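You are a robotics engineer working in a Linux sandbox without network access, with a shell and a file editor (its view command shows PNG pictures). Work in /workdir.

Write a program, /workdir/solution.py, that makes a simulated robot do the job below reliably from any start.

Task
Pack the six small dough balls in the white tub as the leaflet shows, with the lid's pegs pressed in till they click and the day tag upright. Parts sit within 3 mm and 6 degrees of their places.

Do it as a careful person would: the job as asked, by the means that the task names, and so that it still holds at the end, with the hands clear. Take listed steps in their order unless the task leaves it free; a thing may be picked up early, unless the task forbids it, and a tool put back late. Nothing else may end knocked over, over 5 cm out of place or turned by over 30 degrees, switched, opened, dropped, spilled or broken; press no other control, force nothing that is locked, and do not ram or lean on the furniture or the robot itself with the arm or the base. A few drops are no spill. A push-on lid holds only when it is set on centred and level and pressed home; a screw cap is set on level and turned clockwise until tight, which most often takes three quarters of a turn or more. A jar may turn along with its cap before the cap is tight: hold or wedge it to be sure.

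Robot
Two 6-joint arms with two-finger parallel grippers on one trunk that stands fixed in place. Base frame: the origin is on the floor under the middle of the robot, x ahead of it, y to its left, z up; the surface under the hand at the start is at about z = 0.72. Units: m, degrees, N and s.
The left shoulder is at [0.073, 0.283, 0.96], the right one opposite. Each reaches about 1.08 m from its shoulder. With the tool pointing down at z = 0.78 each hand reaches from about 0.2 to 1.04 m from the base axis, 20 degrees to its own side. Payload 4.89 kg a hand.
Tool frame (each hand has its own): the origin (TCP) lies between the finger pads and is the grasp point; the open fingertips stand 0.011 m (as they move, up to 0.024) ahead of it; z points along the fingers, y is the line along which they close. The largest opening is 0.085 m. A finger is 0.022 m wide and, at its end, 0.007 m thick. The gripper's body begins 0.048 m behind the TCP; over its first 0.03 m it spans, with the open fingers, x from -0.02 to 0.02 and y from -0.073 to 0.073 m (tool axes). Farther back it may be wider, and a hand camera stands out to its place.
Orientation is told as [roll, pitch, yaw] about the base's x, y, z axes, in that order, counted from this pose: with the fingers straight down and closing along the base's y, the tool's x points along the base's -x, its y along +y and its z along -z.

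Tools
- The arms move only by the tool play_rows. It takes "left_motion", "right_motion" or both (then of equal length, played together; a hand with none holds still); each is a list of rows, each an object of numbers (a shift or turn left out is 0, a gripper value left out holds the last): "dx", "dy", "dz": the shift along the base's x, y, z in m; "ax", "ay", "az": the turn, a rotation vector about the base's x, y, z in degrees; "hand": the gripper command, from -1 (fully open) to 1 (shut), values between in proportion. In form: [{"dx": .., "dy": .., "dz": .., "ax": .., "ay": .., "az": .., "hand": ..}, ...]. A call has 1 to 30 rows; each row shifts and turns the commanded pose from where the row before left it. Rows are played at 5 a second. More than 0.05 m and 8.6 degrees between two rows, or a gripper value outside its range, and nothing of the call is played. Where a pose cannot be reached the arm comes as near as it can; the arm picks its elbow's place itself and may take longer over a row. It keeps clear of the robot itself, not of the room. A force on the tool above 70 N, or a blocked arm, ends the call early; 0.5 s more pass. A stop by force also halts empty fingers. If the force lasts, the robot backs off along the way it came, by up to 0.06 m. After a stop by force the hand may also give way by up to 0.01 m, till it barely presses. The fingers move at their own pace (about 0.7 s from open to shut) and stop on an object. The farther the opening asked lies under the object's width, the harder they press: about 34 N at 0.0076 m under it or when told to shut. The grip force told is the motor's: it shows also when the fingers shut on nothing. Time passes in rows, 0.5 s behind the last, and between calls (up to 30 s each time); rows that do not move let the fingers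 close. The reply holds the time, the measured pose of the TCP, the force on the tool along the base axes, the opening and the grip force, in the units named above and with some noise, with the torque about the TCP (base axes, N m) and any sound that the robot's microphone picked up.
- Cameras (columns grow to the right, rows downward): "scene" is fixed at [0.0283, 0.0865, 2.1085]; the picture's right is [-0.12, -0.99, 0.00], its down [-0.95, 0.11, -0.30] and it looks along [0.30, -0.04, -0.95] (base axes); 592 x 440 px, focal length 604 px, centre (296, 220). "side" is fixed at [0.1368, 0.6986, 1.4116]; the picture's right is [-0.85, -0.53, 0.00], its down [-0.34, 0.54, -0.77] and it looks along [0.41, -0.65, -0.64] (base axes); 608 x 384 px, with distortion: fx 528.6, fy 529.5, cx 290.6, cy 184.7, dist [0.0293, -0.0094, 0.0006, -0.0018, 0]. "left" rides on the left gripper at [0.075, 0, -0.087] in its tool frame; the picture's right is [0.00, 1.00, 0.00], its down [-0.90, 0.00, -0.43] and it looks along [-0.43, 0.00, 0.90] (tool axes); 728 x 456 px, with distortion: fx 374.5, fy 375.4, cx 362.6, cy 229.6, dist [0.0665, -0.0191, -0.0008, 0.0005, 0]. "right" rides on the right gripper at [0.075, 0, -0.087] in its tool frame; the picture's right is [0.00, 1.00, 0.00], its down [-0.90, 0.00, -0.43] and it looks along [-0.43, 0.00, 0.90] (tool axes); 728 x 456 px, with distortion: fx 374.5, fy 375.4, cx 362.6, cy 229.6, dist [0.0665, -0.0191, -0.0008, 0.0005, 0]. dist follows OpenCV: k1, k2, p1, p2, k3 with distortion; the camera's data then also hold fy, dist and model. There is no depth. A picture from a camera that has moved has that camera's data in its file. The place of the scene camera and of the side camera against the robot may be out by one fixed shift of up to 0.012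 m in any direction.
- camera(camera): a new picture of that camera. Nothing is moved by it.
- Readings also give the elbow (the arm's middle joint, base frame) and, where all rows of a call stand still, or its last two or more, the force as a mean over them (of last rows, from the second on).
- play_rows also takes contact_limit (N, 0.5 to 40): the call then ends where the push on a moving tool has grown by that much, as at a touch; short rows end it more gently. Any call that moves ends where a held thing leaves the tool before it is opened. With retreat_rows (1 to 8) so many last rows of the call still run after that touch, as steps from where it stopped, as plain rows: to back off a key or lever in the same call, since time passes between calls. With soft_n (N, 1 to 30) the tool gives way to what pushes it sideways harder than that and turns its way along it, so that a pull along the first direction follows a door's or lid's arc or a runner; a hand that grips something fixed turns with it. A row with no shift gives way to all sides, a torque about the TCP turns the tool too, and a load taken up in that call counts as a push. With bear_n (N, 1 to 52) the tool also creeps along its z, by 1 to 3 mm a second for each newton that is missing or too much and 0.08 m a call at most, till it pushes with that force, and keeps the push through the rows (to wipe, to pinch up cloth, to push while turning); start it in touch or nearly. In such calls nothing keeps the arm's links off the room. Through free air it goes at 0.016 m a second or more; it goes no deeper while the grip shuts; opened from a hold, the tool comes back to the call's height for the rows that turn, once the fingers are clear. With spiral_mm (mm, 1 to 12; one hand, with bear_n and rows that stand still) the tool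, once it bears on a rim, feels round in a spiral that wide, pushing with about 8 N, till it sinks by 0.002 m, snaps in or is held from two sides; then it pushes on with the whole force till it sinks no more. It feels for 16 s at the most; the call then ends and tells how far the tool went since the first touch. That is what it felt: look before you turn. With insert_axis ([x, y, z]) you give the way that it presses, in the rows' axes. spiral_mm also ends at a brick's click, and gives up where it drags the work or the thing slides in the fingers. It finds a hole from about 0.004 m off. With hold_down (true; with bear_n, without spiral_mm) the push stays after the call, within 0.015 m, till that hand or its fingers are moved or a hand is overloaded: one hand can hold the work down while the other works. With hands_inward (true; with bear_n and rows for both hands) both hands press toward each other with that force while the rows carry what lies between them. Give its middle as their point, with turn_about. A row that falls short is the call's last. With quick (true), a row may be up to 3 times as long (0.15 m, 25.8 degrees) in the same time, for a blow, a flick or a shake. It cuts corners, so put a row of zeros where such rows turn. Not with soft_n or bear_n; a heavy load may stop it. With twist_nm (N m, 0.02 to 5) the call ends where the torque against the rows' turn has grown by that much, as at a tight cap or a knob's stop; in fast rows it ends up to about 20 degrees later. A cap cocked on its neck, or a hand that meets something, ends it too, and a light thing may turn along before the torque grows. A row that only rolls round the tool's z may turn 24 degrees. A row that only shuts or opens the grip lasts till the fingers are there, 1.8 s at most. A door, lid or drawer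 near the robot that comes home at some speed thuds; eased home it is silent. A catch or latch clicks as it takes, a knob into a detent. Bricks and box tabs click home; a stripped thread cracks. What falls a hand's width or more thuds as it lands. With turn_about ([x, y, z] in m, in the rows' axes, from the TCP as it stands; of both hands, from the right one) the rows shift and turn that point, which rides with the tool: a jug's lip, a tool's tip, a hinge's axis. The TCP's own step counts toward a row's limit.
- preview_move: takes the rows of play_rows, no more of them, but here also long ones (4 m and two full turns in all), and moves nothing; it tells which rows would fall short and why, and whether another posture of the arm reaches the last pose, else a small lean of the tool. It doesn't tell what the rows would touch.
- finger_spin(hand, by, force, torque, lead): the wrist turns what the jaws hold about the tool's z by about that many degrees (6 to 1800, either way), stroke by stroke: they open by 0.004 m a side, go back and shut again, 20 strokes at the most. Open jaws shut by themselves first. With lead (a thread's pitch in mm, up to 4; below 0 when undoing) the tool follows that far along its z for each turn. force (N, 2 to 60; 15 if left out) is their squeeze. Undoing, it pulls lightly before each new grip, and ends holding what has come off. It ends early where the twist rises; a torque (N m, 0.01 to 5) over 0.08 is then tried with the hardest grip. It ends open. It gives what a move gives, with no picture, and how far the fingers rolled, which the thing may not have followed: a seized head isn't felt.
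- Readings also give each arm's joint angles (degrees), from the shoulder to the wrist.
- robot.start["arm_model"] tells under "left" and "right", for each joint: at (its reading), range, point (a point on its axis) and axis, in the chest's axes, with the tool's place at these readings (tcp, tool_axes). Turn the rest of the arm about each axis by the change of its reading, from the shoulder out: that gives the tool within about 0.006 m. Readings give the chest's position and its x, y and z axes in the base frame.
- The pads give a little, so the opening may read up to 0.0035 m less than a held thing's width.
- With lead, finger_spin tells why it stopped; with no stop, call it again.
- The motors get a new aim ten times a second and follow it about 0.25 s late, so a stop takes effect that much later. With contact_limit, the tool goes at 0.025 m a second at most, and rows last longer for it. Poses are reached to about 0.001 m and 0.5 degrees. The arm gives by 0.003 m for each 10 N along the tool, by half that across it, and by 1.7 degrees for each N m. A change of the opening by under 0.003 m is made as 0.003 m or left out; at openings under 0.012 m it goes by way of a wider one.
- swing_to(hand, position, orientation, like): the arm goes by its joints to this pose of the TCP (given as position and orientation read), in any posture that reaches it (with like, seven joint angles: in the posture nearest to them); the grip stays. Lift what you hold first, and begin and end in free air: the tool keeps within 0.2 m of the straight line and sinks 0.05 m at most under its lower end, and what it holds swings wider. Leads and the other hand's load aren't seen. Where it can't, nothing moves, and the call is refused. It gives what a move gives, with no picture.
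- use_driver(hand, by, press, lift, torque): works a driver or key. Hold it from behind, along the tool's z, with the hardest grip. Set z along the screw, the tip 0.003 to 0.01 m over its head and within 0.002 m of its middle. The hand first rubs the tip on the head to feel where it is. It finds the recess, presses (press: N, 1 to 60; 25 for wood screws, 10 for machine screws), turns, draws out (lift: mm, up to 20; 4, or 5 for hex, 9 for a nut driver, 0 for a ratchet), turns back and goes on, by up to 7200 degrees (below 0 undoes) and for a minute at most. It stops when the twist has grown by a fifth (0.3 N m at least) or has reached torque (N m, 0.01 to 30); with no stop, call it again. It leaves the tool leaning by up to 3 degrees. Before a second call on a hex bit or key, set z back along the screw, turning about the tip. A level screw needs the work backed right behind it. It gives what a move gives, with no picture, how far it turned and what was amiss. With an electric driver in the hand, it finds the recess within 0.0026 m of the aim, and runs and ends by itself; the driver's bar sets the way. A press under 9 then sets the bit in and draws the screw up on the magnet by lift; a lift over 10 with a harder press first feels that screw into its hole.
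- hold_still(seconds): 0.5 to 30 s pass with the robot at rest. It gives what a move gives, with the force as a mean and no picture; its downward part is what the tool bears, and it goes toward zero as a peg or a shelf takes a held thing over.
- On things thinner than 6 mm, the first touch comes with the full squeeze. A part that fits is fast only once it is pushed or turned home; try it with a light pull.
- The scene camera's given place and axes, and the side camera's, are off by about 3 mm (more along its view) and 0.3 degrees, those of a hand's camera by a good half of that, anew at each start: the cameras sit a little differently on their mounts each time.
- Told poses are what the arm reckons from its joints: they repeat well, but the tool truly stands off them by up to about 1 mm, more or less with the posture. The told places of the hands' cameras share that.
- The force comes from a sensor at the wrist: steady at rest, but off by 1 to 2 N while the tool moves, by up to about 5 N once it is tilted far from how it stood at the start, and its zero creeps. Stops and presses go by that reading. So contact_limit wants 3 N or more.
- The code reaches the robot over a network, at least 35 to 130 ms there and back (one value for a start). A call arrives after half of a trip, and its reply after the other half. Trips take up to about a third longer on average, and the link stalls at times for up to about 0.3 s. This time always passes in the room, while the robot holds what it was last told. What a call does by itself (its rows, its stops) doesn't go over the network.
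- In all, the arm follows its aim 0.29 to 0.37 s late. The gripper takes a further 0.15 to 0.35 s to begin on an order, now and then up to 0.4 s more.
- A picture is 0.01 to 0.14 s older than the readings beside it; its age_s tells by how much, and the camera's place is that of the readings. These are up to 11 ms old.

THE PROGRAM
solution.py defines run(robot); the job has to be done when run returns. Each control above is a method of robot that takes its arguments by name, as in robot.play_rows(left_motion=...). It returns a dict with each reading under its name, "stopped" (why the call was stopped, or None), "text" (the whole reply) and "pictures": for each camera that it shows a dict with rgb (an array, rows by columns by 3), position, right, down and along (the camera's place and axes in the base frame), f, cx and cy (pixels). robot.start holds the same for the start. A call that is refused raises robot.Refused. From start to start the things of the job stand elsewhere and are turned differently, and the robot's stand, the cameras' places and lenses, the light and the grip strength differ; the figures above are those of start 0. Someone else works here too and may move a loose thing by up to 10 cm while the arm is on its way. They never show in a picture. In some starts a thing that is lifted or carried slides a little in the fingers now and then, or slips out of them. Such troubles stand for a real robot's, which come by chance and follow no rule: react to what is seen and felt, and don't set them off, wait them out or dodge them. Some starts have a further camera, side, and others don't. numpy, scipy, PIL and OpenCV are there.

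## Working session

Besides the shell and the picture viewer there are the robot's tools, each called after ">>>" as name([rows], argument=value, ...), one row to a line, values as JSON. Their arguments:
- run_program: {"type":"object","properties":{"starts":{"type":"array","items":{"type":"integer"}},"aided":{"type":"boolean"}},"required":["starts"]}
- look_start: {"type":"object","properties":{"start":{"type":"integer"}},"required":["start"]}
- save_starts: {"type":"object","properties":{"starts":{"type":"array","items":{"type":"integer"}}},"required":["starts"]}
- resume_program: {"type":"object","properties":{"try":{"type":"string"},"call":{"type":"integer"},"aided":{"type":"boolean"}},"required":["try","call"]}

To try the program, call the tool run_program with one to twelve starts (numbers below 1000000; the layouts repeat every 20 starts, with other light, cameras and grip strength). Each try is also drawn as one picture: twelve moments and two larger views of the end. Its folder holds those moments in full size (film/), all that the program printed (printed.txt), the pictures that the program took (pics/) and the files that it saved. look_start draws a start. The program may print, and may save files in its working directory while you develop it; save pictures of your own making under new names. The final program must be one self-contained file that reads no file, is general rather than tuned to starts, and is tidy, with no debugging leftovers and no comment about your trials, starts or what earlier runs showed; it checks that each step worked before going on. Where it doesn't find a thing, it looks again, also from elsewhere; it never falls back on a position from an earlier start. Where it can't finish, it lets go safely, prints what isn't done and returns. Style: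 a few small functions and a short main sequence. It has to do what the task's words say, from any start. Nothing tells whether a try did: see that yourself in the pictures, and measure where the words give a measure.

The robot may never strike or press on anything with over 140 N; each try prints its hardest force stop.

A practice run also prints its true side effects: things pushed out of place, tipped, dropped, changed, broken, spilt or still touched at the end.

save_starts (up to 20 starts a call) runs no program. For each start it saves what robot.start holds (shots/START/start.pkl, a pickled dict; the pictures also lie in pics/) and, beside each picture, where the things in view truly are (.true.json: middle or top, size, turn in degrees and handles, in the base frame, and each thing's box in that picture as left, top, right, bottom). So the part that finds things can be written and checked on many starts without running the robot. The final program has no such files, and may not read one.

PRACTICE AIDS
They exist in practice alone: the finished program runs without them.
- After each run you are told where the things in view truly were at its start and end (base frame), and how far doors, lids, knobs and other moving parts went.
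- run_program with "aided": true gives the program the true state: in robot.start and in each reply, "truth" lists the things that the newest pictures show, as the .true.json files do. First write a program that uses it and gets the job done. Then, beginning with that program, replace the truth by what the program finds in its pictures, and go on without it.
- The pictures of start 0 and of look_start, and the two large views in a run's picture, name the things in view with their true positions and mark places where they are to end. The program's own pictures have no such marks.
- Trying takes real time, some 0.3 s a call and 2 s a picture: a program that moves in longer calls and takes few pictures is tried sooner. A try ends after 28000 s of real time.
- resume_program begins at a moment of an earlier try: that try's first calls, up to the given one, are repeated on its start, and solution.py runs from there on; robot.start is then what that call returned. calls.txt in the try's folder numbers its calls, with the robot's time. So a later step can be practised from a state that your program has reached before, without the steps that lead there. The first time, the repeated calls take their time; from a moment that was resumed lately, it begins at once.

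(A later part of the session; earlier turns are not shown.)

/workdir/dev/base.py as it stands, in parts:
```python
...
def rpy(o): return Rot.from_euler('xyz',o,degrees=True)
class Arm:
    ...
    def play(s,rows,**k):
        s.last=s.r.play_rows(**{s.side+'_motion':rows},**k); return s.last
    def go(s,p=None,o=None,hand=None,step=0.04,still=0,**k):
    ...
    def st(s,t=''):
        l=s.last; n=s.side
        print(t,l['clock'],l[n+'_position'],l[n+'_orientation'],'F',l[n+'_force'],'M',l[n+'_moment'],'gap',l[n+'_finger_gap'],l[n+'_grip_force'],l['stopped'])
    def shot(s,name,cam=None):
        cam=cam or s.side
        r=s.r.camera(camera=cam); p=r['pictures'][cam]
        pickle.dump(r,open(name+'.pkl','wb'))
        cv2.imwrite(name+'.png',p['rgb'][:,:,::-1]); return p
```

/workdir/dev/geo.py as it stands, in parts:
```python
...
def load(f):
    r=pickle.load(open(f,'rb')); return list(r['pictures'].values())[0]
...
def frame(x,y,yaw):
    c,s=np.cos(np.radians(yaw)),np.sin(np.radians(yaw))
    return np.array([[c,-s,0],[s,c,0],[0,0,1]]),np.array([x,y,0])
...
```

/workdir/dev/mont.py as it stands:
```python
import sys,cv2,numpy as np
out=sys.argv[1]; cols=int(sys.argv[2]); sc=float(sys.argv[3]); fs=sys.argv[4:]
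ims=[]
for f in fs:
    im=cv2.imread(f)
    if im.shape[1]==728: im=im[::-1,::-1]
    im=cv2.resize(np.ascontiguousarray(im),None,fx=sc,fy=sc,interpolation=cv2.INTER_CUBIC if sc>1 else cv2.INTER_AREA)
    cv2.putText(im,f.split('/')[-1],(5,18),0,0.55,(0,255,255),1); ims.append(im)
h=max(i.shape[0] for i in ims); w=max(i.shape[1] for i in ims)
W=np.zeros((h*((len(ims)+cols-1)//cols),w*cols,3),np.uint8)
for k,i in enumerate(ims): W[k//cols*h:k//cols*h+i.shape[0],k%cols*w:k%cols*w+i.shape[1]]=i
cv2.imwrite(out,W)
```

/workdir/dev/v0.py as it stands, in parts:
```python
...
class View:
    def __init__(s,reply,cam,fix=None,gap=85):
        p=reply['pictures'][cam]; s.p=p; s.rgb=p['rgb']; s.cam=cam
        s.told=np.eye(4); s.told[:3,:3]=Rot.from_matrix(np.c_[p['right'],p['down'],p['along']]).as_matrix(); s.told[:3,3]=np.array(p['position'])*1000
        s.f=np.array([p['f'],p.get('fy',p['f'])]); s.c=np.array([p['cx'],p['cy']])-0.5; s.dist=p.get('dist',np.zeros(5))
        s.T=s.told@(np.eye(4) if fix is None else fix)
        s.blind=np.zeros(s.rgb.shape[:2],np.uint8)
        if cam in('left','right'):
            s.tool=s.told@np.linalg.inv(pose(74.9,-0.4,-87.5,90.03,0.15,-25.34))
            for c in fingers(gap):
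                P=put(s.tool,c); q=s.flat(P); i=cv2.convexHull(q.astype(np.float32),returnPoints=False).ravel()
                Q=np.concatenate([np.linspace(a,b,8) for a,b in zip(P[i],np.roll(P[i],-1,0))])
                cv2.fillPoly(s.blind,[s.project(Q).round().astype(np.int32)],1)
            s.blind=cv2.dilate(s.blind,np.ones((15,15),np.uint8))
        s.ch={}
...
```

View /workdir/pics/a.png

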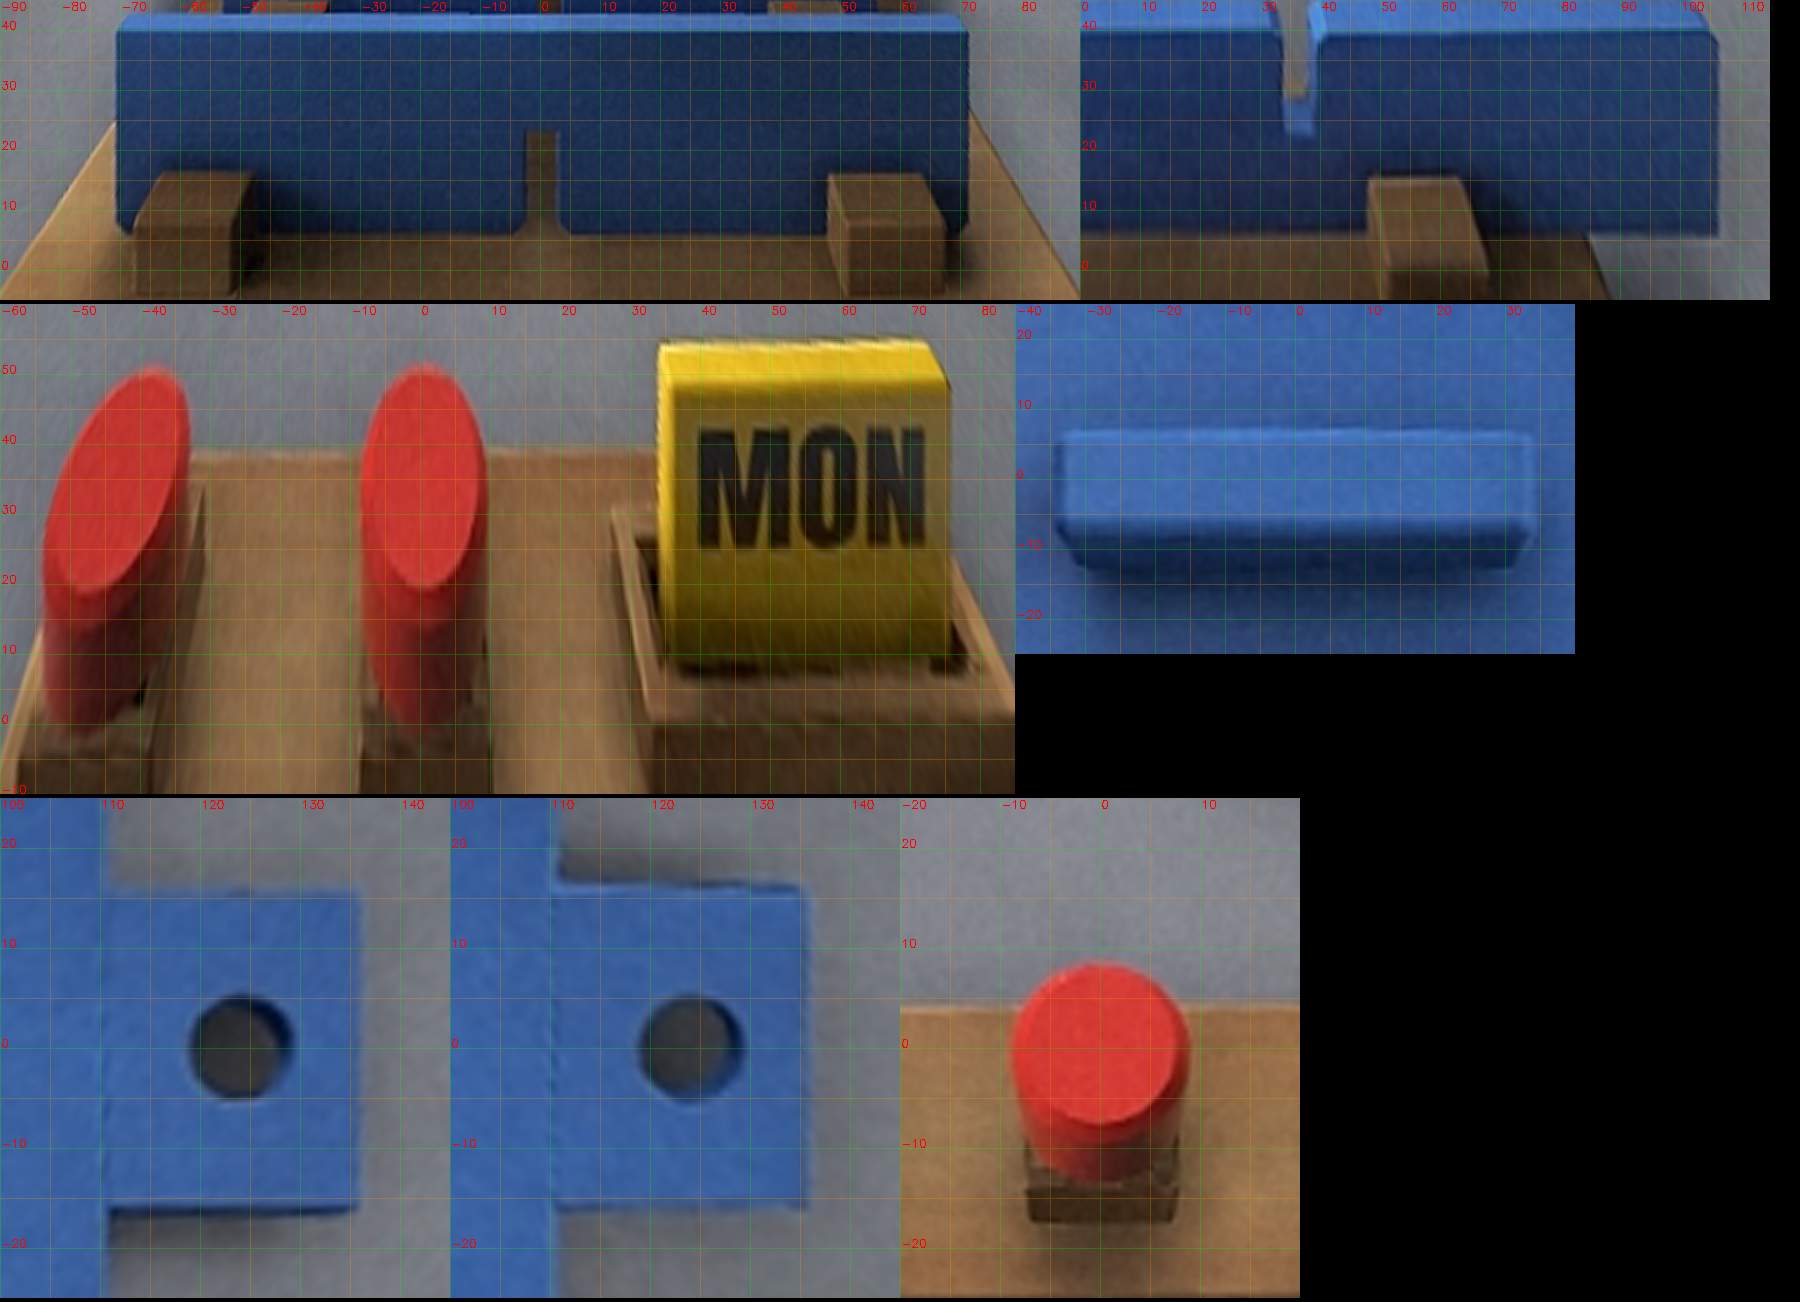

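```bash
cd /workdir; cat dev/base.py > solution.py; cat >> solution.py <<'E'
def run(robot):
    R=Arm(robot,'right'); L=Arm(robot,'left')
    def err(p,o): print('  err',((R.pos-p)*1000).round(1),(R.rot*rpy(o).inv()).as_rotvec(degrees=True).round(2),R.last['clock'])
    R.go([0.55,-0.257,1.0])
    for p,o in [([0.545,-0.037,0.85],[0,0,90]),([0.36,-0.037,0.82],[0,0,0])]:
        R.go(p,o); err(p,o)
        R.play([{}]*3); err(p,o)
        for i in range(4): R.go(p,o); err(p,o)
        print('down'); p=np.array(p)-[0,0,.02]; R.play([{'dz':-.004}]*5); err(p,o)
        print('up'); p=np.array(p)+[0,0,.02]; R.play([{'dz':.004}]*5); err(p,o)
        for i in range(4): R.play([{'dx':.0003}]); err(p,o)
        for i in range(3): R.play([{'ax':.2}]); err(p,o)
    R.go([0.45,-0.3,0.95],[0,0,0])
    L.go([0.45,0.22,0.9],[0,0,0],still=2); L.shot('b0')
    L.go([0.36,0.22,0.78],[0,-40,0],still=2); L.shot('b1')
    L.go([0.36,0.22,0.84],[0,0,45],still=2)
    L.go([0.374,0.264,0.84],[0,0,45],hand=-0.6,still=2); L.shot('b2')
    L.go([0.374,0.264,0.755],[0,0,45],still=2);L.go([0.374,0.264,0.755],[0,0,45]); L.shot('b3')
    for g in [58,55,52,49]:
        L.play([{'hand':1-g/42.7}]+[{}]*2); L.st(g)
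    L.go([0.374,0.264,0.80],still=2); L.st(); L.shot('b4')
    L.go([0.374,0.264,0.755],still=2); L.st()
    for g in [52,55,58]:
        L.play([{'hand':1-g/42.7}]+[{}]*2); L.st(g)
    L.go([0.374,0.264,0.84],still=2); L.shot('b5')
    L.go([0.449,0.178,0.84]); L.go([0.449,0.178,0.755],still=2)
    for g in [55,51,48,45,42]:
        L.play([{'hand':1-g/42.7}]+[{}]*2); L.st(g)
    L.play([{'hand':-.5}]); L.go([0.449,0.178,0.84]);  L.shot('b6')
E
```

```text
(no output)
```

>>> run_program(starts=[0])

```text
start 0: the program ran to its end; ended at 77 s after 64 calls; force stops 0; side effects: none; picture: runs/004_start0/film.png
truly, at the start (base frame, m): white dough tub middle [0.534, -0.037, 0.746], turned -93.0 degrees; long divider middle [0.393, -0.035, 0.743], turned -91.0 degrees; short divider middle [0.357, -0.034, 0.743], turned -91.0 degrees; short divider middle [0.321, -0.034, 0.743], turned -91.0 degrees; small dough ball middle [0.374, 0.264, 0.741], turned 86.0 degrees; small dough ball middle [0.369, 0.184, 0.741], turned 136.0 degrees; small dough ball middle [0.454, 0.258, 0.741], turned -174.0 degrees; small dough ball middle [0.449, 0.178, 0.741], turned -124.0 degrees; small dough ball middle [0.534, 0.253, 0.741], turned -74.0 degrees; small dough ball middle [0.528, 0.173, 0.741], turned -24.0 degrees; blue tub lid middle [0.48, -0.286, 0.736], turned -2.0 degrees; yellow day tag middle [0.286, -0.299, 0.748], turned -86.0 degrees; red locking peg middle [0.279, -0.202, 0.741], turned 94.0 degrees; red locking peg middle [0.282, -0.245, 0.741], turned 94.0 degrees; leaflet middle [0.783, -0.092, 0.841], turned -87.0 degrees; brown takeaway box lid flap middle [0.54, -0.437, 0.721], turned to 0.0 degrees (shut 90.0, open 0.0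)
truly, at the end (base frame, m): white dough tub middle [0.534, -0.037, 0.746], turned -93.0 degrees; long divider middle [0.393, -0.035, 0.743], turned -91.0 degrees; short divider middle [0.357, -0.034, 0.743], turned -91.0 degrees; short divider middle [0.321, -0.034, 0.743], turned -91.0 degrees; small dough ball middle [0.375, 0.264, 0.741], turned 86.0 degrees; small dough ball middle [0.369, 0.184, 0.741], turned 136.0 degrees; small dough ball middle [0.454, 0.258, 0.741], turned -174.0 degrees; small dough ball middle [0.449, 0.178, 0.741], turned -123.0 degrees; small dough ball middle [0.534, 0.253, 0.741], turned -74.0 degrees; small dough ball middle [0.528, 0.173, 0.741], turned -24.0 degrees; blue tub lid middle [0.48, -0.286, 0.736], turned -2.0 degrees; yellow day tag middle [0.286, -0.299, 0.748], turned -86.0 degrees; red locking peg middle [0.279, -0.202, 0.741], turned 94.0 degrees; red locking peg middle [0.282, -0.245, 0.741], turned 94.0 degrees; oiled steel tray middle [0.451, 0.218, 0.724], turned -94.0 degrees; divider rack middle [0.357, -0.034, 0.729], turned -91.0 degrees
truly, parts that move: brown takeaway box lid flap turns from 90 (shut) to 0 (open) degrees: 0 at the start, 0 to 0 on the way, 0 at the end
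0.1 -0.2] [-0.3 -0.2  0. ] 15.2
  err [ 0.9  0.2 -0.2] [-0.3 -0.2  0. ] 16.0
  err [ 0.9  0.1 -0.2] [-0.3 -0.2  0. ] 16.9
  err [ 0.9  0.1 -0.2] [0.3 0.2 0. ] 17.8
  err [ 1.   0.1 -0.2] [0.3 0.2 0. ] 18.6
  err [ 0.8  0.4 -0.1] [-0.  -0.1 -0.2] 21.7
  err [-0.2  0.7 -0.1] [-0.1  0.   0. ] 22.9
  err [ 0.8 -0.5  0. ] [0. 0. 0.] 23.8
  err [-0.3 -0.3  0.2] [-0.1  0.   0. ] 24.6
  err [0.  0.6 0.1] [-0.1  0.   0. ] 25.5
  err [-0.1 -0.3  0. ] [0. 0. 0.] 26.4
down
  err [-0.5 -0.5 -0.6] [-0.1  0.   0. ] 28.0
up
  err [-0.2 -0.1 -0.4] [0. 0. 0.] 29.7
  err [-0.2 -0.2 -0.5] [-0.1  0.   0. ] 30.5
  err [ 0.7 -0.3 -0.5] [-0.1  0.   0. ] 31.4
  err [ 0.7 -0.3 -0.5] [-0.1  0.   0. ] 32.2
  err [ 0.7 -0.3 -0.5] [-0.1  0.   0. ] 33.1
  err [ 0.6 -0.4 -0.6] [0.5 0.  0. ] 34.0
  err [ 0.6 -0.4 -0.5] [0.4 0.  0. ] 34.8
  err [ 0.5 -0.6 -0.7] [ 0.9 -0.1  0. ] 35.7
58 50.7 [0.374, 0.2639, 0.7555] [-0.5, 0.0, 45.2] F [0.1, 0.1, 0.0] M [-0.01, 0.03, 0.01] gap 0.0585 0.0 None
55 52.0 [0.374, 0.2639, 0.7555] [-0.5, 0.0, 45.2] F [0.2, 0.1, 0.1] M [-0.02, 0.04, 0.02] gap 0.0553 0.1 None
52 53.2 [0.374, 0.2639, 0.7555] [-0.5, 0.0, 45.2] F [0.0, 0.2, 0.0] M [-0.02, 0.02, 0.01] gap 0.0525 0.0 None
49 55.1 [0.3741, 0.2639, 0.755] [-0.3, 0.3, 45.2] F [0.3, -0.1, 0.2] M [0.0, 0.03, 0.01] gap 0.0493 0.5 stopped in row 3 (left hand): the held thing left the tool; the commanded pose is now the measured one
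 56.6 [0.3734, 0.264, 0.7995] [-0.3, 0.2, 45.2] F [0.0, -0.2, -0.3] M [0.03, -0.01, 0.0] gap 0.0493 0.1 None
 58.1 [0.3748, 0.2637, 0.7553] [-0.3, 0.2, 45.2] F [0.3, 0.4, -0.1] M [-0.05, 0.04, 0.02] gap 0.0493 0.6 None
52 59.4 [0.3747, 0.2637, 0.7554] [-0.3, 0.2, 45.2] F [0.2, 0.1, 0.4] M [0.0, 0.02, 0.02] gap 0.052 0.0 None
55 60.6 [0.3747, 0.2637, 0.7554] [-0.3, 0.2, 45.2] F [0.3, 0.2, 0.5] M [-0.01, 0.04, 0.02] gap 0.0553 0.1 None
58 61.9 [0.3747, 0.2637, 0.7554] [-0.3, 0.2, 45.2] F [0.3, 0.3, 0.2] M [-0.03, 0.03, 0.02] gap 0.058 0.0 None
55 67.8 [0.4492, 0.1783, 0.7551] [-0.3, 0.2, 45.2] F [0.7, -0.7, 0.6] M [0.11, 0.11, 0.02] gap 0.0553 0.0 None
51 69.4 [0.4492, 0.1783, 0.7551] [-0.3, 0.2, 45.2] F [0.7, -0.6, 0.4] M [0.1, 0.11, 0.02] gap 0.0512 0.1 None
48 70.7 [0.4493, 0.1782, 0.7553] [-0.3, 0.2, 45.2] F [0.6, -0.4, 1.1] M [0.07, 0.09, 0.02] gap 0.0475 1.1 None
45 72.3 [0.4493, 0.1782, 0.7557] [-0.3, 0.2, 45.2] F [0.6, -0.5, 1.6] M [0.09, 0.1, 0.02] gap 0.0455 2.9 None
42 73.8 [0.4493, 0.1782, 0.7561] [-0.4, 0.2, 45.2] F [0.3, -0.1, 3.5] M [0.06, 0.11, 0.01] gap 0.0435 4.8 None
```

```bash
cd /workdir; d=runs/004_start0; cat $d/printed.txt;  python dev/mont.py pics/a.png 3 0.85 $d/b[1-6].png
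```

```text
  err [-0.2  0.9  1.1] [-0.4 -0.2  0.2] 4.5
  err [-0.1  0.9  0.9] [-0.3 -0.2  0. ] 5.8
  err [-0.2 -0.1  0.1] [0.3 0.2 0. ] 6.6
  err [ 0.8 -0.3  0. ] [-0.2  0.3 -0. ] 7.5
  err [-0.4  0.   0.2] [ 0.2 -0.3 -0. ] 8.4
  err [-0.1  0.1 -0.5] [-0.3 -0.2  0. ] 9.3
down
  err [-0.6 -0.1  0. ] [-0.3 -0.2  0. ] 10.9
up
  err [-0.2  0.5 -0.3] [-0.3 -0.3  0. ] 12.6
  err [-0.1  0.5 -0.2] [-0.3 -0.2  0. ] 13.5
  err [ 0.9  0.1 -0.2] [-0.3 -0.2  0. ] 14.3
  err [ 0.9  0.1 -0.2] [-0.3 -0.2  0. ] 15.2
  err [ 0.9  0.2 -0.2] [-0.3 -0.2  0. ] 16.0
  err [ 0.9  0.1 -0.2] [-0.3 -0.2  0. ] 16.9
  err [ 0.9  0.1 -0.2] [0.3 0.2 0. ] 17.8
  err [ 1.   0.1 -0.2] [0.3 0.2 0. ] 18.6
  err [ 0.8  0.4 -0.1] [-0.  -0.1 -0.2] 21.7
  err [-0.2  0.7 -0.1] [-0.1  0.   0. ] 22.9
  err [ 0.8 -0.5  0. ] [0. 0. 0.] 23.8
  err [-0.3 -0.3  0.2] [-0.1  0.   0. ] 24.6
  err [0.  0.6 0.1] [-0.1  0.   0. ] 25.5
  err [-0.1 -0.3  0. ] [0. 0. 0.] 26.4
down
  err [-0.5 -0.5 -0.6] [-0.1  0.   0. ] 28.0
up
  err [-0.2 -0.1 -0.4] [0. 0. 0.] 29.7
  err [-0.2 -0.2 -0.5] [-0.1  0.   0. ] 30.5
  err [ 0.7 -0.3 -0.5] [-0.1  0.   0. ] 31.4
  err [ 0.7 -0.3 -0.5] [-0.1  0.   0. ] 32.2
  err [ 0.7 -0.3 -0.5] [-0.1  0.   0. ] 33.1
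  err [ 0.6 -0.4 -0.6] [0.5 0.  0. ] 34.0
  err [ 0.6 -0.4 -0.5] [0.4 0.  0. ] 34.8
  err [ 0.5 -0.6 -0.7] [ 0.9 -0.1  0. ] 35.7
58 50.7 [0.374, 0.2639, 0.7555] [-0.5, 0.0, 45.2] F [0.1, 0.1, 0.0] M [-0.01, 0.03, 0.01] gap 0.0585 0.0 None
55 52.0 [0.374, 0.2639, 0.7555] [-0.5, 0.0, 45.2] F [0.2, 0.1, 0.1] M [-0.02, 0.04, 0.02] gap 0.0553 0.1 None
52 53.2 [0.374, 0.2639, 0.7555] [-0.5, 0.0, 45.2] F [0.0, 0.2, 0.0] M [-0.02, 0.02, 0.01] gap 0.0525 0.0 None
49 55.1 [0.3741, 0.2639, 0.755] [-0.3, 0.3, 45.2] F [0.3, -0.1, 0.2] M [0.0, 0.03, 0.01] gap 0.0493 0.5 stopped in row 3 (left hand): the held thing left the tool; the commanded pose is now the measured one
 56.6 [0.3734, 0.264, 0.7995] [-0.3, 0.2, 45.2] F [0.0, -0.2, -0.3] M [0.03, -0.01, 0.0] gap 0.0493 0.1 None
 58.1 [0.3748, 0.2637, 0.7553] [-0.3, 0.2, 45.2] F [0.3, 0.4, -0.1] M [-0.05, 0.04, 0.02] gap 0.0493 0.6 None
52 59.4 [0.3747, 0.2637, 0.7554] [-0.3, 0.2, 45.2] F [0.2, 0.1, 0.4] M [0.0, 0.02, 0.02] gap 0.052 0.0 None
55 60.6 [0.3747, 0.2637, 0.7554] [-0.3, 0.2, 45.2] F [0.3, 0.2, 0.5] M [-0.01, 0.04, 0.02] gap 0.0553 0.1 None
58 61.9 [0.3747, 0.2637, 0.7554] [-0.3, 0.2, 45.2] F [0.3, 0.3, 0.2] M [-0.03, 0.03, 0.02] gap 0.058 0.0 None
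55 67.8 [0.4492, 0.1783, 0.7551] [-0.3, 0.2, 45.2] F [0.7, -0.7, 0.6] M [0.11, 0.11, 0.02] gap 0.0553 0.0 None
51 69.4 [0.4492, 0.1783, 0.7551] [-0.3, 0.2, 45.2] F [0.7, -0.6, 0.4] M [0.1, 0.11, 0.02] gap 0.0512 0.1 None
48 70.7 [0.4493, 0.1782, 0.7553] [-0.3, 0.2, 45.2] F [0.6, -0.4, 1.1] M [0.07, 0.09, 0.02] gap 0.0475 1.1 None
45 72.3 [0.4493, 0.1782, 0.7557] [-0.3, 0.2, 45.2] F [0.6, -0.5, 1.6] M [0.09, 0.1, 0.02] gap 0.0455 2.9 None
42 73.8 [0.4493, 0.1782, 0.7561] [-0.4, 0.2, 45.2] F [0.3, -0.1, 3.5] M [0.06, 0.11, 0.01] gap 0.0435 4.8 None
```

View /workdir/pics/a.png

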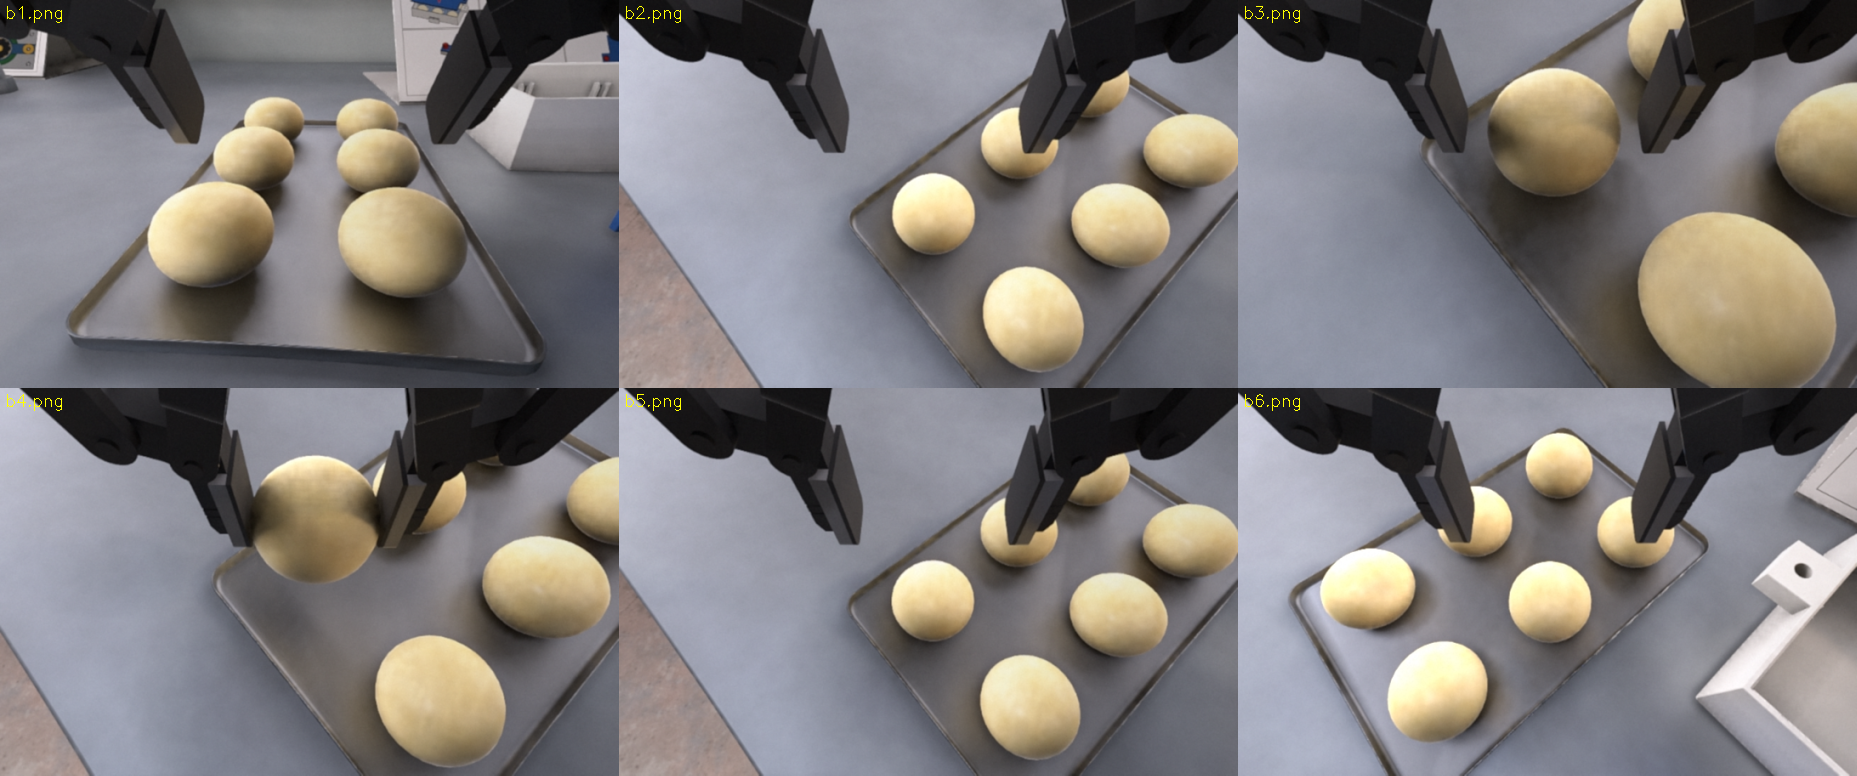

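```bash
cd /workdir; mkdir -p src; cat > src/1_shapes.py <<'E'
"""Pack the dough tub as its leaflet shows: dividers, balls, lid, pegs, day tag.

Lengths are in mm and angles in degrees; a pose is a 4 x 4 matrix in the base frame.
A hand's frame has its origin at the TCP, the fingers along -z, closing along y, and
the camera on its -x side. A part's frame has its origin under its middle, x along it.
"""
import itertools
from collections import namedtuple

import cv2
import numpy as np
from scipy.ndimage import map_coordinates
from scipy.optimize import least_squares
from scipy.spatial.transform import Rotation

TABLE = 720.0
X, Y, Z, YAW, PITCH, ROLL = range(6)
inv = np.linalg.inv
norm = np.linalg.norm


class Failed(Exception):
    """A step could not be done."""


# ---------------------------------------------------------------- geometry

def pose(x=0, y=0, z=0, yaw=0, pitch=0, roll=0):
    T = np.eye(4)
    T[:3, :3] = Rotation.from_euler("xyz", [roll, pitch, yaw], degrees=True).as_matrix()
    T[:3, 3] = x, y, z
    return T


def numbers(T):
    """x, y, z, yaw, pitch and roll of a pose."""
    return np.r_[T[:3, 3], Rotation.from_matrix(T[:3, :3]).as_euler("xyz", degrees=True)[::-1]]


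def turn_of(T):
    return Rotation.from_matrix(T[:3, :3]).as_rotvec(degrees=True)


def put(T, points):
    return points @ T[:3, :3].T + T[:3, 3]


def raised(T, by):
    return pose(z=by) @ T


def apart(A, B):
    """Level distance between two poses."""
    return norm(A[:2, 3] - B[:2, 3])


def wrap(angle, period=360):
    return (angle + period / 2) % period - period / 2


def box(x, y, z, bevel=0):
    """Corner points of a box; each side is a (from, to) pair or a half width."""
    sides = [s if isinstance(s, tuple) else (-s, s) for s in (x, y, z)]
    corners = np.array(list(itertools.product(*[(a + bevel, b - bevel) for a, b in sides])), float)
    ways = np.array([w for w in itertools.product((-1, 0, 1), repeat=3) if any(w)])
    return np.unique((corners[:, None] + bevel * ways / norm(ways, axis=1)[:, None]).reshape(-1, 3), axis=0)


def rings(*radius_height, x=0):
    """Points of a body that is round about an upright axis."""
    a = np.linspace(0, 2 * np.pi, 36, endpoint=False)
    return np.vstack([np.c_[x + r * np.cos(a), r * np.sin(a), np.full(36, z)] for r, z in radius_height])


# ---------------------------------------------------------------- the parts

# weights: the mix of red, green and blue in which the part is brighter than what is round it.
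Colour = namedtuple("Colour", "weights hue saturation")
WHITE = Colour((1 / 3, 1 / 3, 1 / 3), (0, 180), (0, 70))
BLUE = Colour((-1, 0, 1), (108, 14), (115, 255))
RED = Colour((1, -1, 0), (0, 8), (120, 255))
YELLOW = Colour((0, 1, -1), (25, 8), (150, 255))
CREAM = Colour((1, 0, -1), (21, 11), (35, 175))

# solids and holes: convex sets of points. period: the turn after which it looks the same.
Shape = namedtuple("Shape", "name colour solids holes period", defaults=((), 180))
POCKET_Y, HOLE_X = -88.3, 124
POCKET = Shape("tag pocket", WHITE, [box(23.4, (POCKET_Y - 5.6, POCKET_Y + 5.6), (25, 25))])
TUB = Shape("tub", WHITE, [box(111, 76, (52, 52)), box(136, 16, (52, 52)), *POCKET.solids],
            [rings((4.5, 52), x=x) for x in (-HOLE_X, HOLE_X)], 360)
LONG = Shape("long divider", BLUE, [box(106.5, 2, (0, 34), 0.5)])
SHORT = Shape("short divider", BLUE, [box(71.5, 2, (0, 34), 0.5)])
BALL = Shape("dough ball", CREAM, [rings(*[(26 * np.sin(a), 17 - 17 * np.cos(a))
                                           for a in np.linspace(0, np.pi, 19)])], period=0)
LID = Shape("lid", BLUE, [box(111, 76, (7, 11), 1), box(136, 16, (7, 11))])
PEG = Shape("peg", RED, [rings((9, 16), (9, 30.5), (8, 31.5))], period=0)
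TAG = Shape("day tag", YELLOW, [box(20, 2, (14, 46), 0.7)])


def fingertip(gap):
    """How far the fingertips stand ahead of the TCP at an opening."""
    return 24.4 - 13.4 * (gap / 85) ** 3


def gripper(gap):
    """The fingers and their links as convex solids in the hand's frame."""
    tip, h = -fingertip(gap), gap / 2
    solids = [box(11, (h, h + 7), (tip, tip + 38)), box(8, (h, h + 13), (tip + 6, tip + 38)),
              np.vstack([box(15, (h, h + 14), (tip + 39, tip + 39)),
                         box(12, (h + 32, h + 32), (tip + 44, tip + 44)), box(20, (6, 73), (60, 70))])]
    return solids + [s * (1, -1, 1) for s in solids]


E
cat > src/2_vision.py <<'E'
# ---------------------------------------------------------------- seeing

def hull(flat):
    return cv2.convexHull(flat.astype(np.float32), returnPoints=False).ravel()


def camera_pose(picture):
    T = np.eye(4)
    T[:3, :3] = Rotation.from_matrix(np.c_[picture["right"], picture["down"], picture["along"]]).as_matrix()
    T[:3, 3] = np.array(picture["position"]) * 1000
    return T


class View:
    """A picture and its camera. fix corrects the camera's told pose."""

    def __init__(self, picture, fix=np.eye(4)):
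        self.rgb = np.ascontiguousarray(picture["rgb"])
        self.told = camera_pose(picture)
        self.T = self.told @ fix
        self.f = np.array([picture["f"], picture.get("fy", picture["f"])])
        self.centre = np.array([picture["cx"], picture["cy"]]) - 0.5
        self.dist = picture.get("dist", np.zeros(5))
        self.blind = np.zeros(self.rgb.shape[:2], np.uint8)
        self.hsv = cv2.cvtColor(cv2.GaussianBlur(self.rgb, (0, 0), 0.7), cv2.COLOR_RGB2HSV).astype(int)
        self.mixes = {}

    def flat(self, points, T=None):
        """Where points would show without the lens, at unit focal length."""
        T = self.T if T is None else T
        local = (points - T[:3, 3]) @ T[:3, :3]
        return local[..., :2] / np.maximum(local[..., 2:], 1)

    def project(self, points, T=None):
        x, y = np.moveaxis(self.flat(points, T), -1, 0)
        k1, k2, p1, p2 = self.dist[:4]
        r2 = np.minimum(x * x + y * y, 2)
        gain = 1 + k1 * r2 + k2 * r2 * r2
        return np.stack([x * gain + 2 * p1 * x * y + p2 * (r2 + 2 * x * x),
                         y * gain + 2 * p2 * x * y + p1 * (r2 + 2 * y * y)], -1) * self.f + self.centre

    def hide(self, solids, T, margin=4):
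        """Leave out the pixels that these solids cover."""
        mask = np.zeros_like(self.blind)
        for solid in solids:
            points = put(T, solid)
            points = points[hull(self.flat(points))]
            rim = np.linspace(points, np.roll(points, -1, 0), 8, axis=1).reshape(-1, 3)
            cv2.fillPoly(mask, [self.project(rim).round().astype(np.int32)], 1)
        self.blind |= cv2.dilate(mask, np.ones((2 * margin + 1,) * 2, np.uint8))

    def at(self, image, pixels):
        index = np.clip(pixels.round(), 0, np.array(image.shape[1::-1]) - 1).astype(int)
        return image[index[..., 1], index[..., 0]]

    def shows(self, pixels):
        inside = ((pixels > 3) & (pixels < np.array(self.blind.shape[::-1]) - 4)).all(-1)
        return inside & (self.at(self.blind, pixels) == 0)

    def mix(self, colour):
        if colour not in self.mixes:
            mixed = self.rgb.astype(np.float32) @ np.float32(colour.weights)
            self.mixes[colour] = cv2.GaussianBlur(mixed, (0, 0), 0.7)
        return self.mixes[colour]

    def coloured(self, colour):
        hue, saturation, value = np.moveaxis(self.hsv, -1, 0)
        return ((abs(wrap(hue - colour.hue[0], 180)) <= colour.hue[1]) & (value > 35)
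                & (saturation >= colour.saturation[0]) & (saturation <= colour.saturation[1]))


def outline(view, shape, T):
    """Points along the part's outline (own frame), their outward ways in the picture, and which show."""
    points, ways, bodies = [], [], []
    for number, solid in enumerate([*shape.solids, *shape.holes]):
        flat = view.flat(put(T, solid)) * view.f
        corners = hull(flat)
        solid, flat = solid[corners], flat[corners]
        side = np.roll(flat, -1, 0) - flat
        length = np.maximum(norm(side, axis=1), 1e-6)
        way = np.c_[side[:, 1], -side[:, 0]] / length[:, None]
        ends = np.cumsum(length)
        steps = np.linspace(0, ends[-1], int(np.clip(ends[-1] / 2.5, 16, 600)), endpoint=False)
        i = np.searchsorted(ends, steps, side="right")
        share = ((ends[i] - steps) / length[i])[:, None]
        points.append(solid[i] * share + np.roll(solid, -1, 0)[i] * (1 - share))
        ways.append(way[i] if number < len(shape.solids) else -way[i])
        if number < len(shape.solids):
            bodies.append((way, (way * flat).sum(1)))
    outer = sum(len(p) for p in points[:len(bodies)])
    points, ways = np.vstack(points), np.vstack(ways)
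    beside = view.flat(put(T, points)) * view.f + 1.5 * ways
    keep = ~np.any([(beside @ way.T < offset).all(1) for way, offset in bodies], axis=0)
    keep[outer:] = True
    return points[keep], ways[keep], view.shows(view.project(put(T, points[keep])))


Edges = namedtuple("Edges", "points ways pixels weight offset looked seen")


def edges(view, shape, T, reach):
    """The picture's edges within reach (pixels) of the part's outline."""
    points, ways, shown = outline(view, shape, T)
    points, ways = points[shown], ways[shown]
    pixels = view.project(put(T, points))
    steps = np.arange(-reach - 1, reach + 1.1, 0.5)
    lines = pixels[:, None] + steps[:, None] * ways[:, None]
    profile = map_coordinates(view.mix(shape.colour), [lines[..., 1], lines[..., 0]], order=1, mode="nearest")
    drop, steps = (profile[:, :-2] - profile[:, 2:]) * view.shows(lines)[:, 1:-1], steps[1:-1]
    k = np.clip((drop * (1 - 0.4 * (steps / reach) ** 2)).argmax(1), 1, len(steps) - 2)
    before, peak, after = (drop[np.arange(len(k)), k + d] for d in (-1, 0, 1))
    offset = steps[k] + 0.25 * (before - after) / np.minimum(before - 2 * peak + after, -1e-3)
    ok = (peak > 4) & (peak >= np.maximum(before, after)) & (np.minimum(before, after) > 0)
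    return Edges(points[ok], ways[ok], (pixels + offset[:, None] * ways)[ok],
                 np.minimum(peak[ok] / 15, 1), offset[ok], len(points), shown.mean())


def misfit(view, found, T, camera=None):
    return found.weight * ((view.project(put(T, found.points), camera) - found.pixels) * found.ways).sum(1)


def moved(T, free, by, frame=np.eye(4)):
    """T shifted and turned in the free directions of a frame that is given in T's own."""
    change = np.zeros(6)
    change[list(free)] = by
    return T @ frame @ pose(*change) @ inv(frame)


def fit(views, shape, T, free=None, reach=10, frame=np.eye(4)):
    """Lay the part's outline on the edges in the pictures."""
    free = free or ((X, Y, YAW) if shape.period else (X, Y))
    for r in [r for r in (24, 16, 10, 6, 4, 2.5, 2) if r <= reach]:
        found = [edges(view, shape, T, r) for view in views]

        def residuals(by):
            trial = moved(T, free, by, frame)
            return np.concatenate([misfit(v, f, trial) for v, f in zip(views, found)] + [0.15 * by])

        best = least_squares(residuals, np.zeros(len(free)), loss="cauchy", f_scale=r / 3, max_nfev=20)
        T = moved(T, free, best.x, frame)
    return T


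def match(view, shape, T):
    """From 0 to 1: how much of the outline lies on edges that have the part's colour inside."""
    found = edges(view, shape, T, 2.5)
    if found.seen < 0.25:
        return 0.0
    inside = view.at(view.coloured(shape.colour), found.pixels - 1.5 * found.ways)
    return float((found.weight * inside * (abs(found.offset) < 1.3)).sum() / found.looked)


def likely_places(view, shape, rest, count):
    """Poses, turned and shifted from the pose rest, where the part's plan stands out in the picture."""
    cell = 2.0
    solids = [put(rest, s) for s in shape.solids]
    level = np.mean([s[:, 2].mean() for s in solids[:2]])
    grid = np.stack(np.meshgrid(np.arange(130, 960, cell), np.arange(-600, 600, cell), [level], indexing="ij"), -1)[:, :, 0]
    pixels = view.project(grid).astype(np.float32)
    if shape.colour is WHITE:
        image = np.log(view.mix(WHITE) + 20)
        image = np.tanh(6 * (image - cv2.GaussianBlur(image, (0, 0), 3)))
    else:
        image = view.coloured(shape.colour).astype(np.float32)
    image = cv2.remap(image * (1 - view.blind), pixels[..., 0], pixels[..., 1], cv2.INTER_LINEAR)
    radius = max(norm(s[:, :2], axis=1).max() for s in solids)
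    half = int(radius / cell) + 8
    round_ = not shape.period and rest[2, 2] > 0.9
    best, yaws = np.full(image.shape, -1.0), np.zeros(image.shape)
    for yaw in [0] if round_ else np.arange(-180, 0 if shape.period else 180, min(15, 300 / radius)):
        plan = np.zeros((2 * half + 1,) * 2, np.uint8)
        for solid in solids:
            flat = put(pose(yaw=yaw), solid)[:, 1::-1] / cell + half
            cv2.fillConvexPoly(plan, (flat[hull(flat)] * 16).astype(np.int32), 1, shift=4)
        band = np.ones((5, 5), np.uint8)
        inner = plan - cv2.erode(plan, band)
        outer = cv2.dilate(plan, band, iterations=1 if shape.colour is WHITE else 3) - plan
        score = cv2.filter2D(image, -1, inner / inner.sum() - outer / outer.sum())
        yaws[score > best], best = yaw, np.maximum(score, best)
    places = []
    while len(places) < count and best.max() > 0.2:
        i, j = np.unravel_index(best.argmax(), best.shape)
        places.append(pose(*grid[i, j, :2], 0, yaws[i, j]) @ rest)
        best[norm(grid - grid[i, j], axis=-1) < 22] = 0
    return places


E
cat > dev/t1.py <<'E'
import pickle,json,glob,time,sys
exec(open('src/1_shapes.py').read()+open('src/2_vision.py').read())
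names={'tub':'white dough tub','long divider':'long divider','short divider':'short divider','dough ball':'small dough ball','lid':'blue tub lid','peg':'red locking peg','day tag':'yellow day tag'}
for s in range(20):
    d=pickle.load(open(f'shots/{s}/start.pkl','rb')); v=View(d['pictures']['scene'])
    th=[t for f in glob.glob(f'shots/{s}/pics/*.true.json') for t in json.load(open(f))['things']]
    o=f'{s} '; t0=time.time()
    for sh,z,n in [(TUB,0,1),(LONG,6,1),(SHORT,6,2),(BALL,4,6),(LID,0,1),(PEG,5,2),(TAG,5,1)]:
        good=[];bad=[]
        for T in likely_places(v,sh,pose(z=TABLE+z),n+3):
            T=fit([v],sh,T,reach=4); m=match(v,sh,T)
            e=min(norm(np.array(t['centre'][:2])*1000-T[:2,3]) for t in th if t['name']==names[sh.name])
            (good if e<26 else bad).append(m)
        good=sorted(good)[::-1][:n]
        o+=f"| {sh.name[:5]} {len(good)} {min(good,default=0):.2f}/{max(bad,default=0):.2f} "
    print(o,round(time.time()-t0,1))
E
python dev/t1.py
```

```text
0 | tub 1 0.90/0.44 | long  1 0.72/0.53 | short 2 0.53/0.77 | dough 6 0.63/0.26 | lid 1 0.93/0.33 | peg 2 0.62/0.00 | day t 1 0.56/0.00  2.8
1 | tub 1 0.91/0.45 | long  1 0.41/0.27 | short 2 0.38/0.30 | dough 6 0.77/0.38 | lid 1 0.64/0.28 | peg 2 0.50/0.00 | day t 1 0.57/0.40  2.8
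2 | tub 1 0.92/0.33 | long  0 0.00/0.51 | short 0 0.00/0.49 | dough 6 0.89/0.25 | lid 1 0.93/0.40 | peg 2 0.62/0.19 | day t 1 0.53/0.09  2.9
3 | tub 1 0.90/0.31 | long  1 0.27/0.41 | short 1 0.23/0.30 | dough 6 0.63/0.36 | lid 1 0.83/0.44 | peg 2 0.56/0.18 | day t 1 0.71/0.36  2.8
4 | tub 1 0.90/0.45 | long  0 0.00/0.43 | short 0 0.00/0.49 | dough 6 0.82/0.50 | lid 1 0.68/0.27 | peg 2 0.81/0.00 | day t 1 0.49/0.00  2.7
5 | tub 1 0.91/0.43 | long  1 0.60/0.48 | short 1 0.77/0.58 | dough 6 0.70/0.32 | lid 1 0.38/0.23 | peg 2 0.56/0.25 | day t 1 0.15/0.09  3.1
6 | tub 1 0.89/0.34 | long  0 0.00/0.51 | short 2 0.65/0.45 | dough 6 0.54/0.26 | lid 1 0.89/0.43 | peg 2 0.50/0.12 | day t 1 0.41/0.24  3.3
7 | tub 1 0.94/0.42 | long  1 0.55/0.45 | short 2 0.46/0.52 | dough 6 0.80/0.22 | lid 1 0.70/0.22 | peg 2 0.44/0.00 | day t 1 0.45/0.20  3.4
8 | tub 1 0.92/0.38 | long  1 0.71/0.58 | short 2 0.55/0.72 | dough 6 0.61/0.31 | lid 1 0.85/0.32 | peg 2 0.44/0.23 | day t 1 0.55/0.32  3.5
9 | tub 1 0.94/0.35 | long  1 0.84/0.72 | short 2 0.85/0.87 | dough 6 0.68/0.22 | lid 1 0.87/0.37 | peg 2 0.62/0.00 | day t 1 0.28/0.00  3.3
10 | tub 1 0.95/0.48 | long  0 0.00/0.49 | short 0 0.00/0.48 | dough 6 0.74/0.38 | lid 1 0.87/0.50 | peg 2 0.88/0.00 | day t 1 0.65/0.42  3.2
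11 | tub 1 0.86/0.32 | long  1 0.72/0.52 | short 2 0.66/0.82 | dough 6 0.57/0.28 | lid 1 0.84/0.39 | peg 2 0.69/0.10 | day t 1 0.65/0.37  3.3
12 | tub 1 0.96/0.33 | long  1 0.60/0.57 | short 1 0.59/0.60 | dough 6 0.81/0.23 | lid 1 0.88/0.36 | peg 2 0.69/0.12 | day t 1 0.45/0.40  3.2
13 | tub 1 0.93/0.40 | long  1 0.44/0.39 | short 0 0.00/0.53 | dough 6 0.72/0.27 | lid 1 0.78/0.33 | peg 2 0.50/0.25 | day t 1 0.65/0.26  3.1
14 | tub 1 0.95/0.34 | long  1 0.66/0.57 | short 2 0.62/0.68 | dough 6 0.73/0.29 | lid 1 0.68/0.39 | peg 2 0.56/0.00 | day t 1 0.58/0.06  3.3
15 | tub 1 0.89/0.37 | long  1 0.65/0.48 | short 2 0.50/0.63 | dough 6 0.71/0.34 | lid 1 0.78/0.34 | peg 2 0.62/0.19 | day t 1 0.54/0.03  3.2
16 | tub 1 0.94/0.47 | long  1 0.37/0.29 | short 1 0.53/0.36 | dough 6 0.81/0.31 | lid 1 0.92/0.44 | peg 2 0.75/0.11 | day t 1 0.48/0.23  3.5
17 | tub 1 0.48/0.32 | long  0 0.00/0.30 | short 0 0.00/0.41 | dough 4 0.88/0.27 | lid 1 0.38/0.24 | peg 2 0.75/0.00 | day t 1 0.95/0.30  3.4
18 | tub 1 0.93/0.26 | long  1 0.63/0.46 | short 2 0.70/0.65 | dough 6 0.71/0.26 | lid 1 0.74/0.25 | peg 2 0.81/0.00 | day t 1 0.59/0.00  3.0
19 | tub 1 0.95/0.31 | long  0 0.00/0.48 | short 0 0.00/0.47 | dough 6 0.77/0.45 | lid 1 0.68/0.35 | peg 2 0.81/0.25 | day t 1 0.48/0.28  3.1
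```

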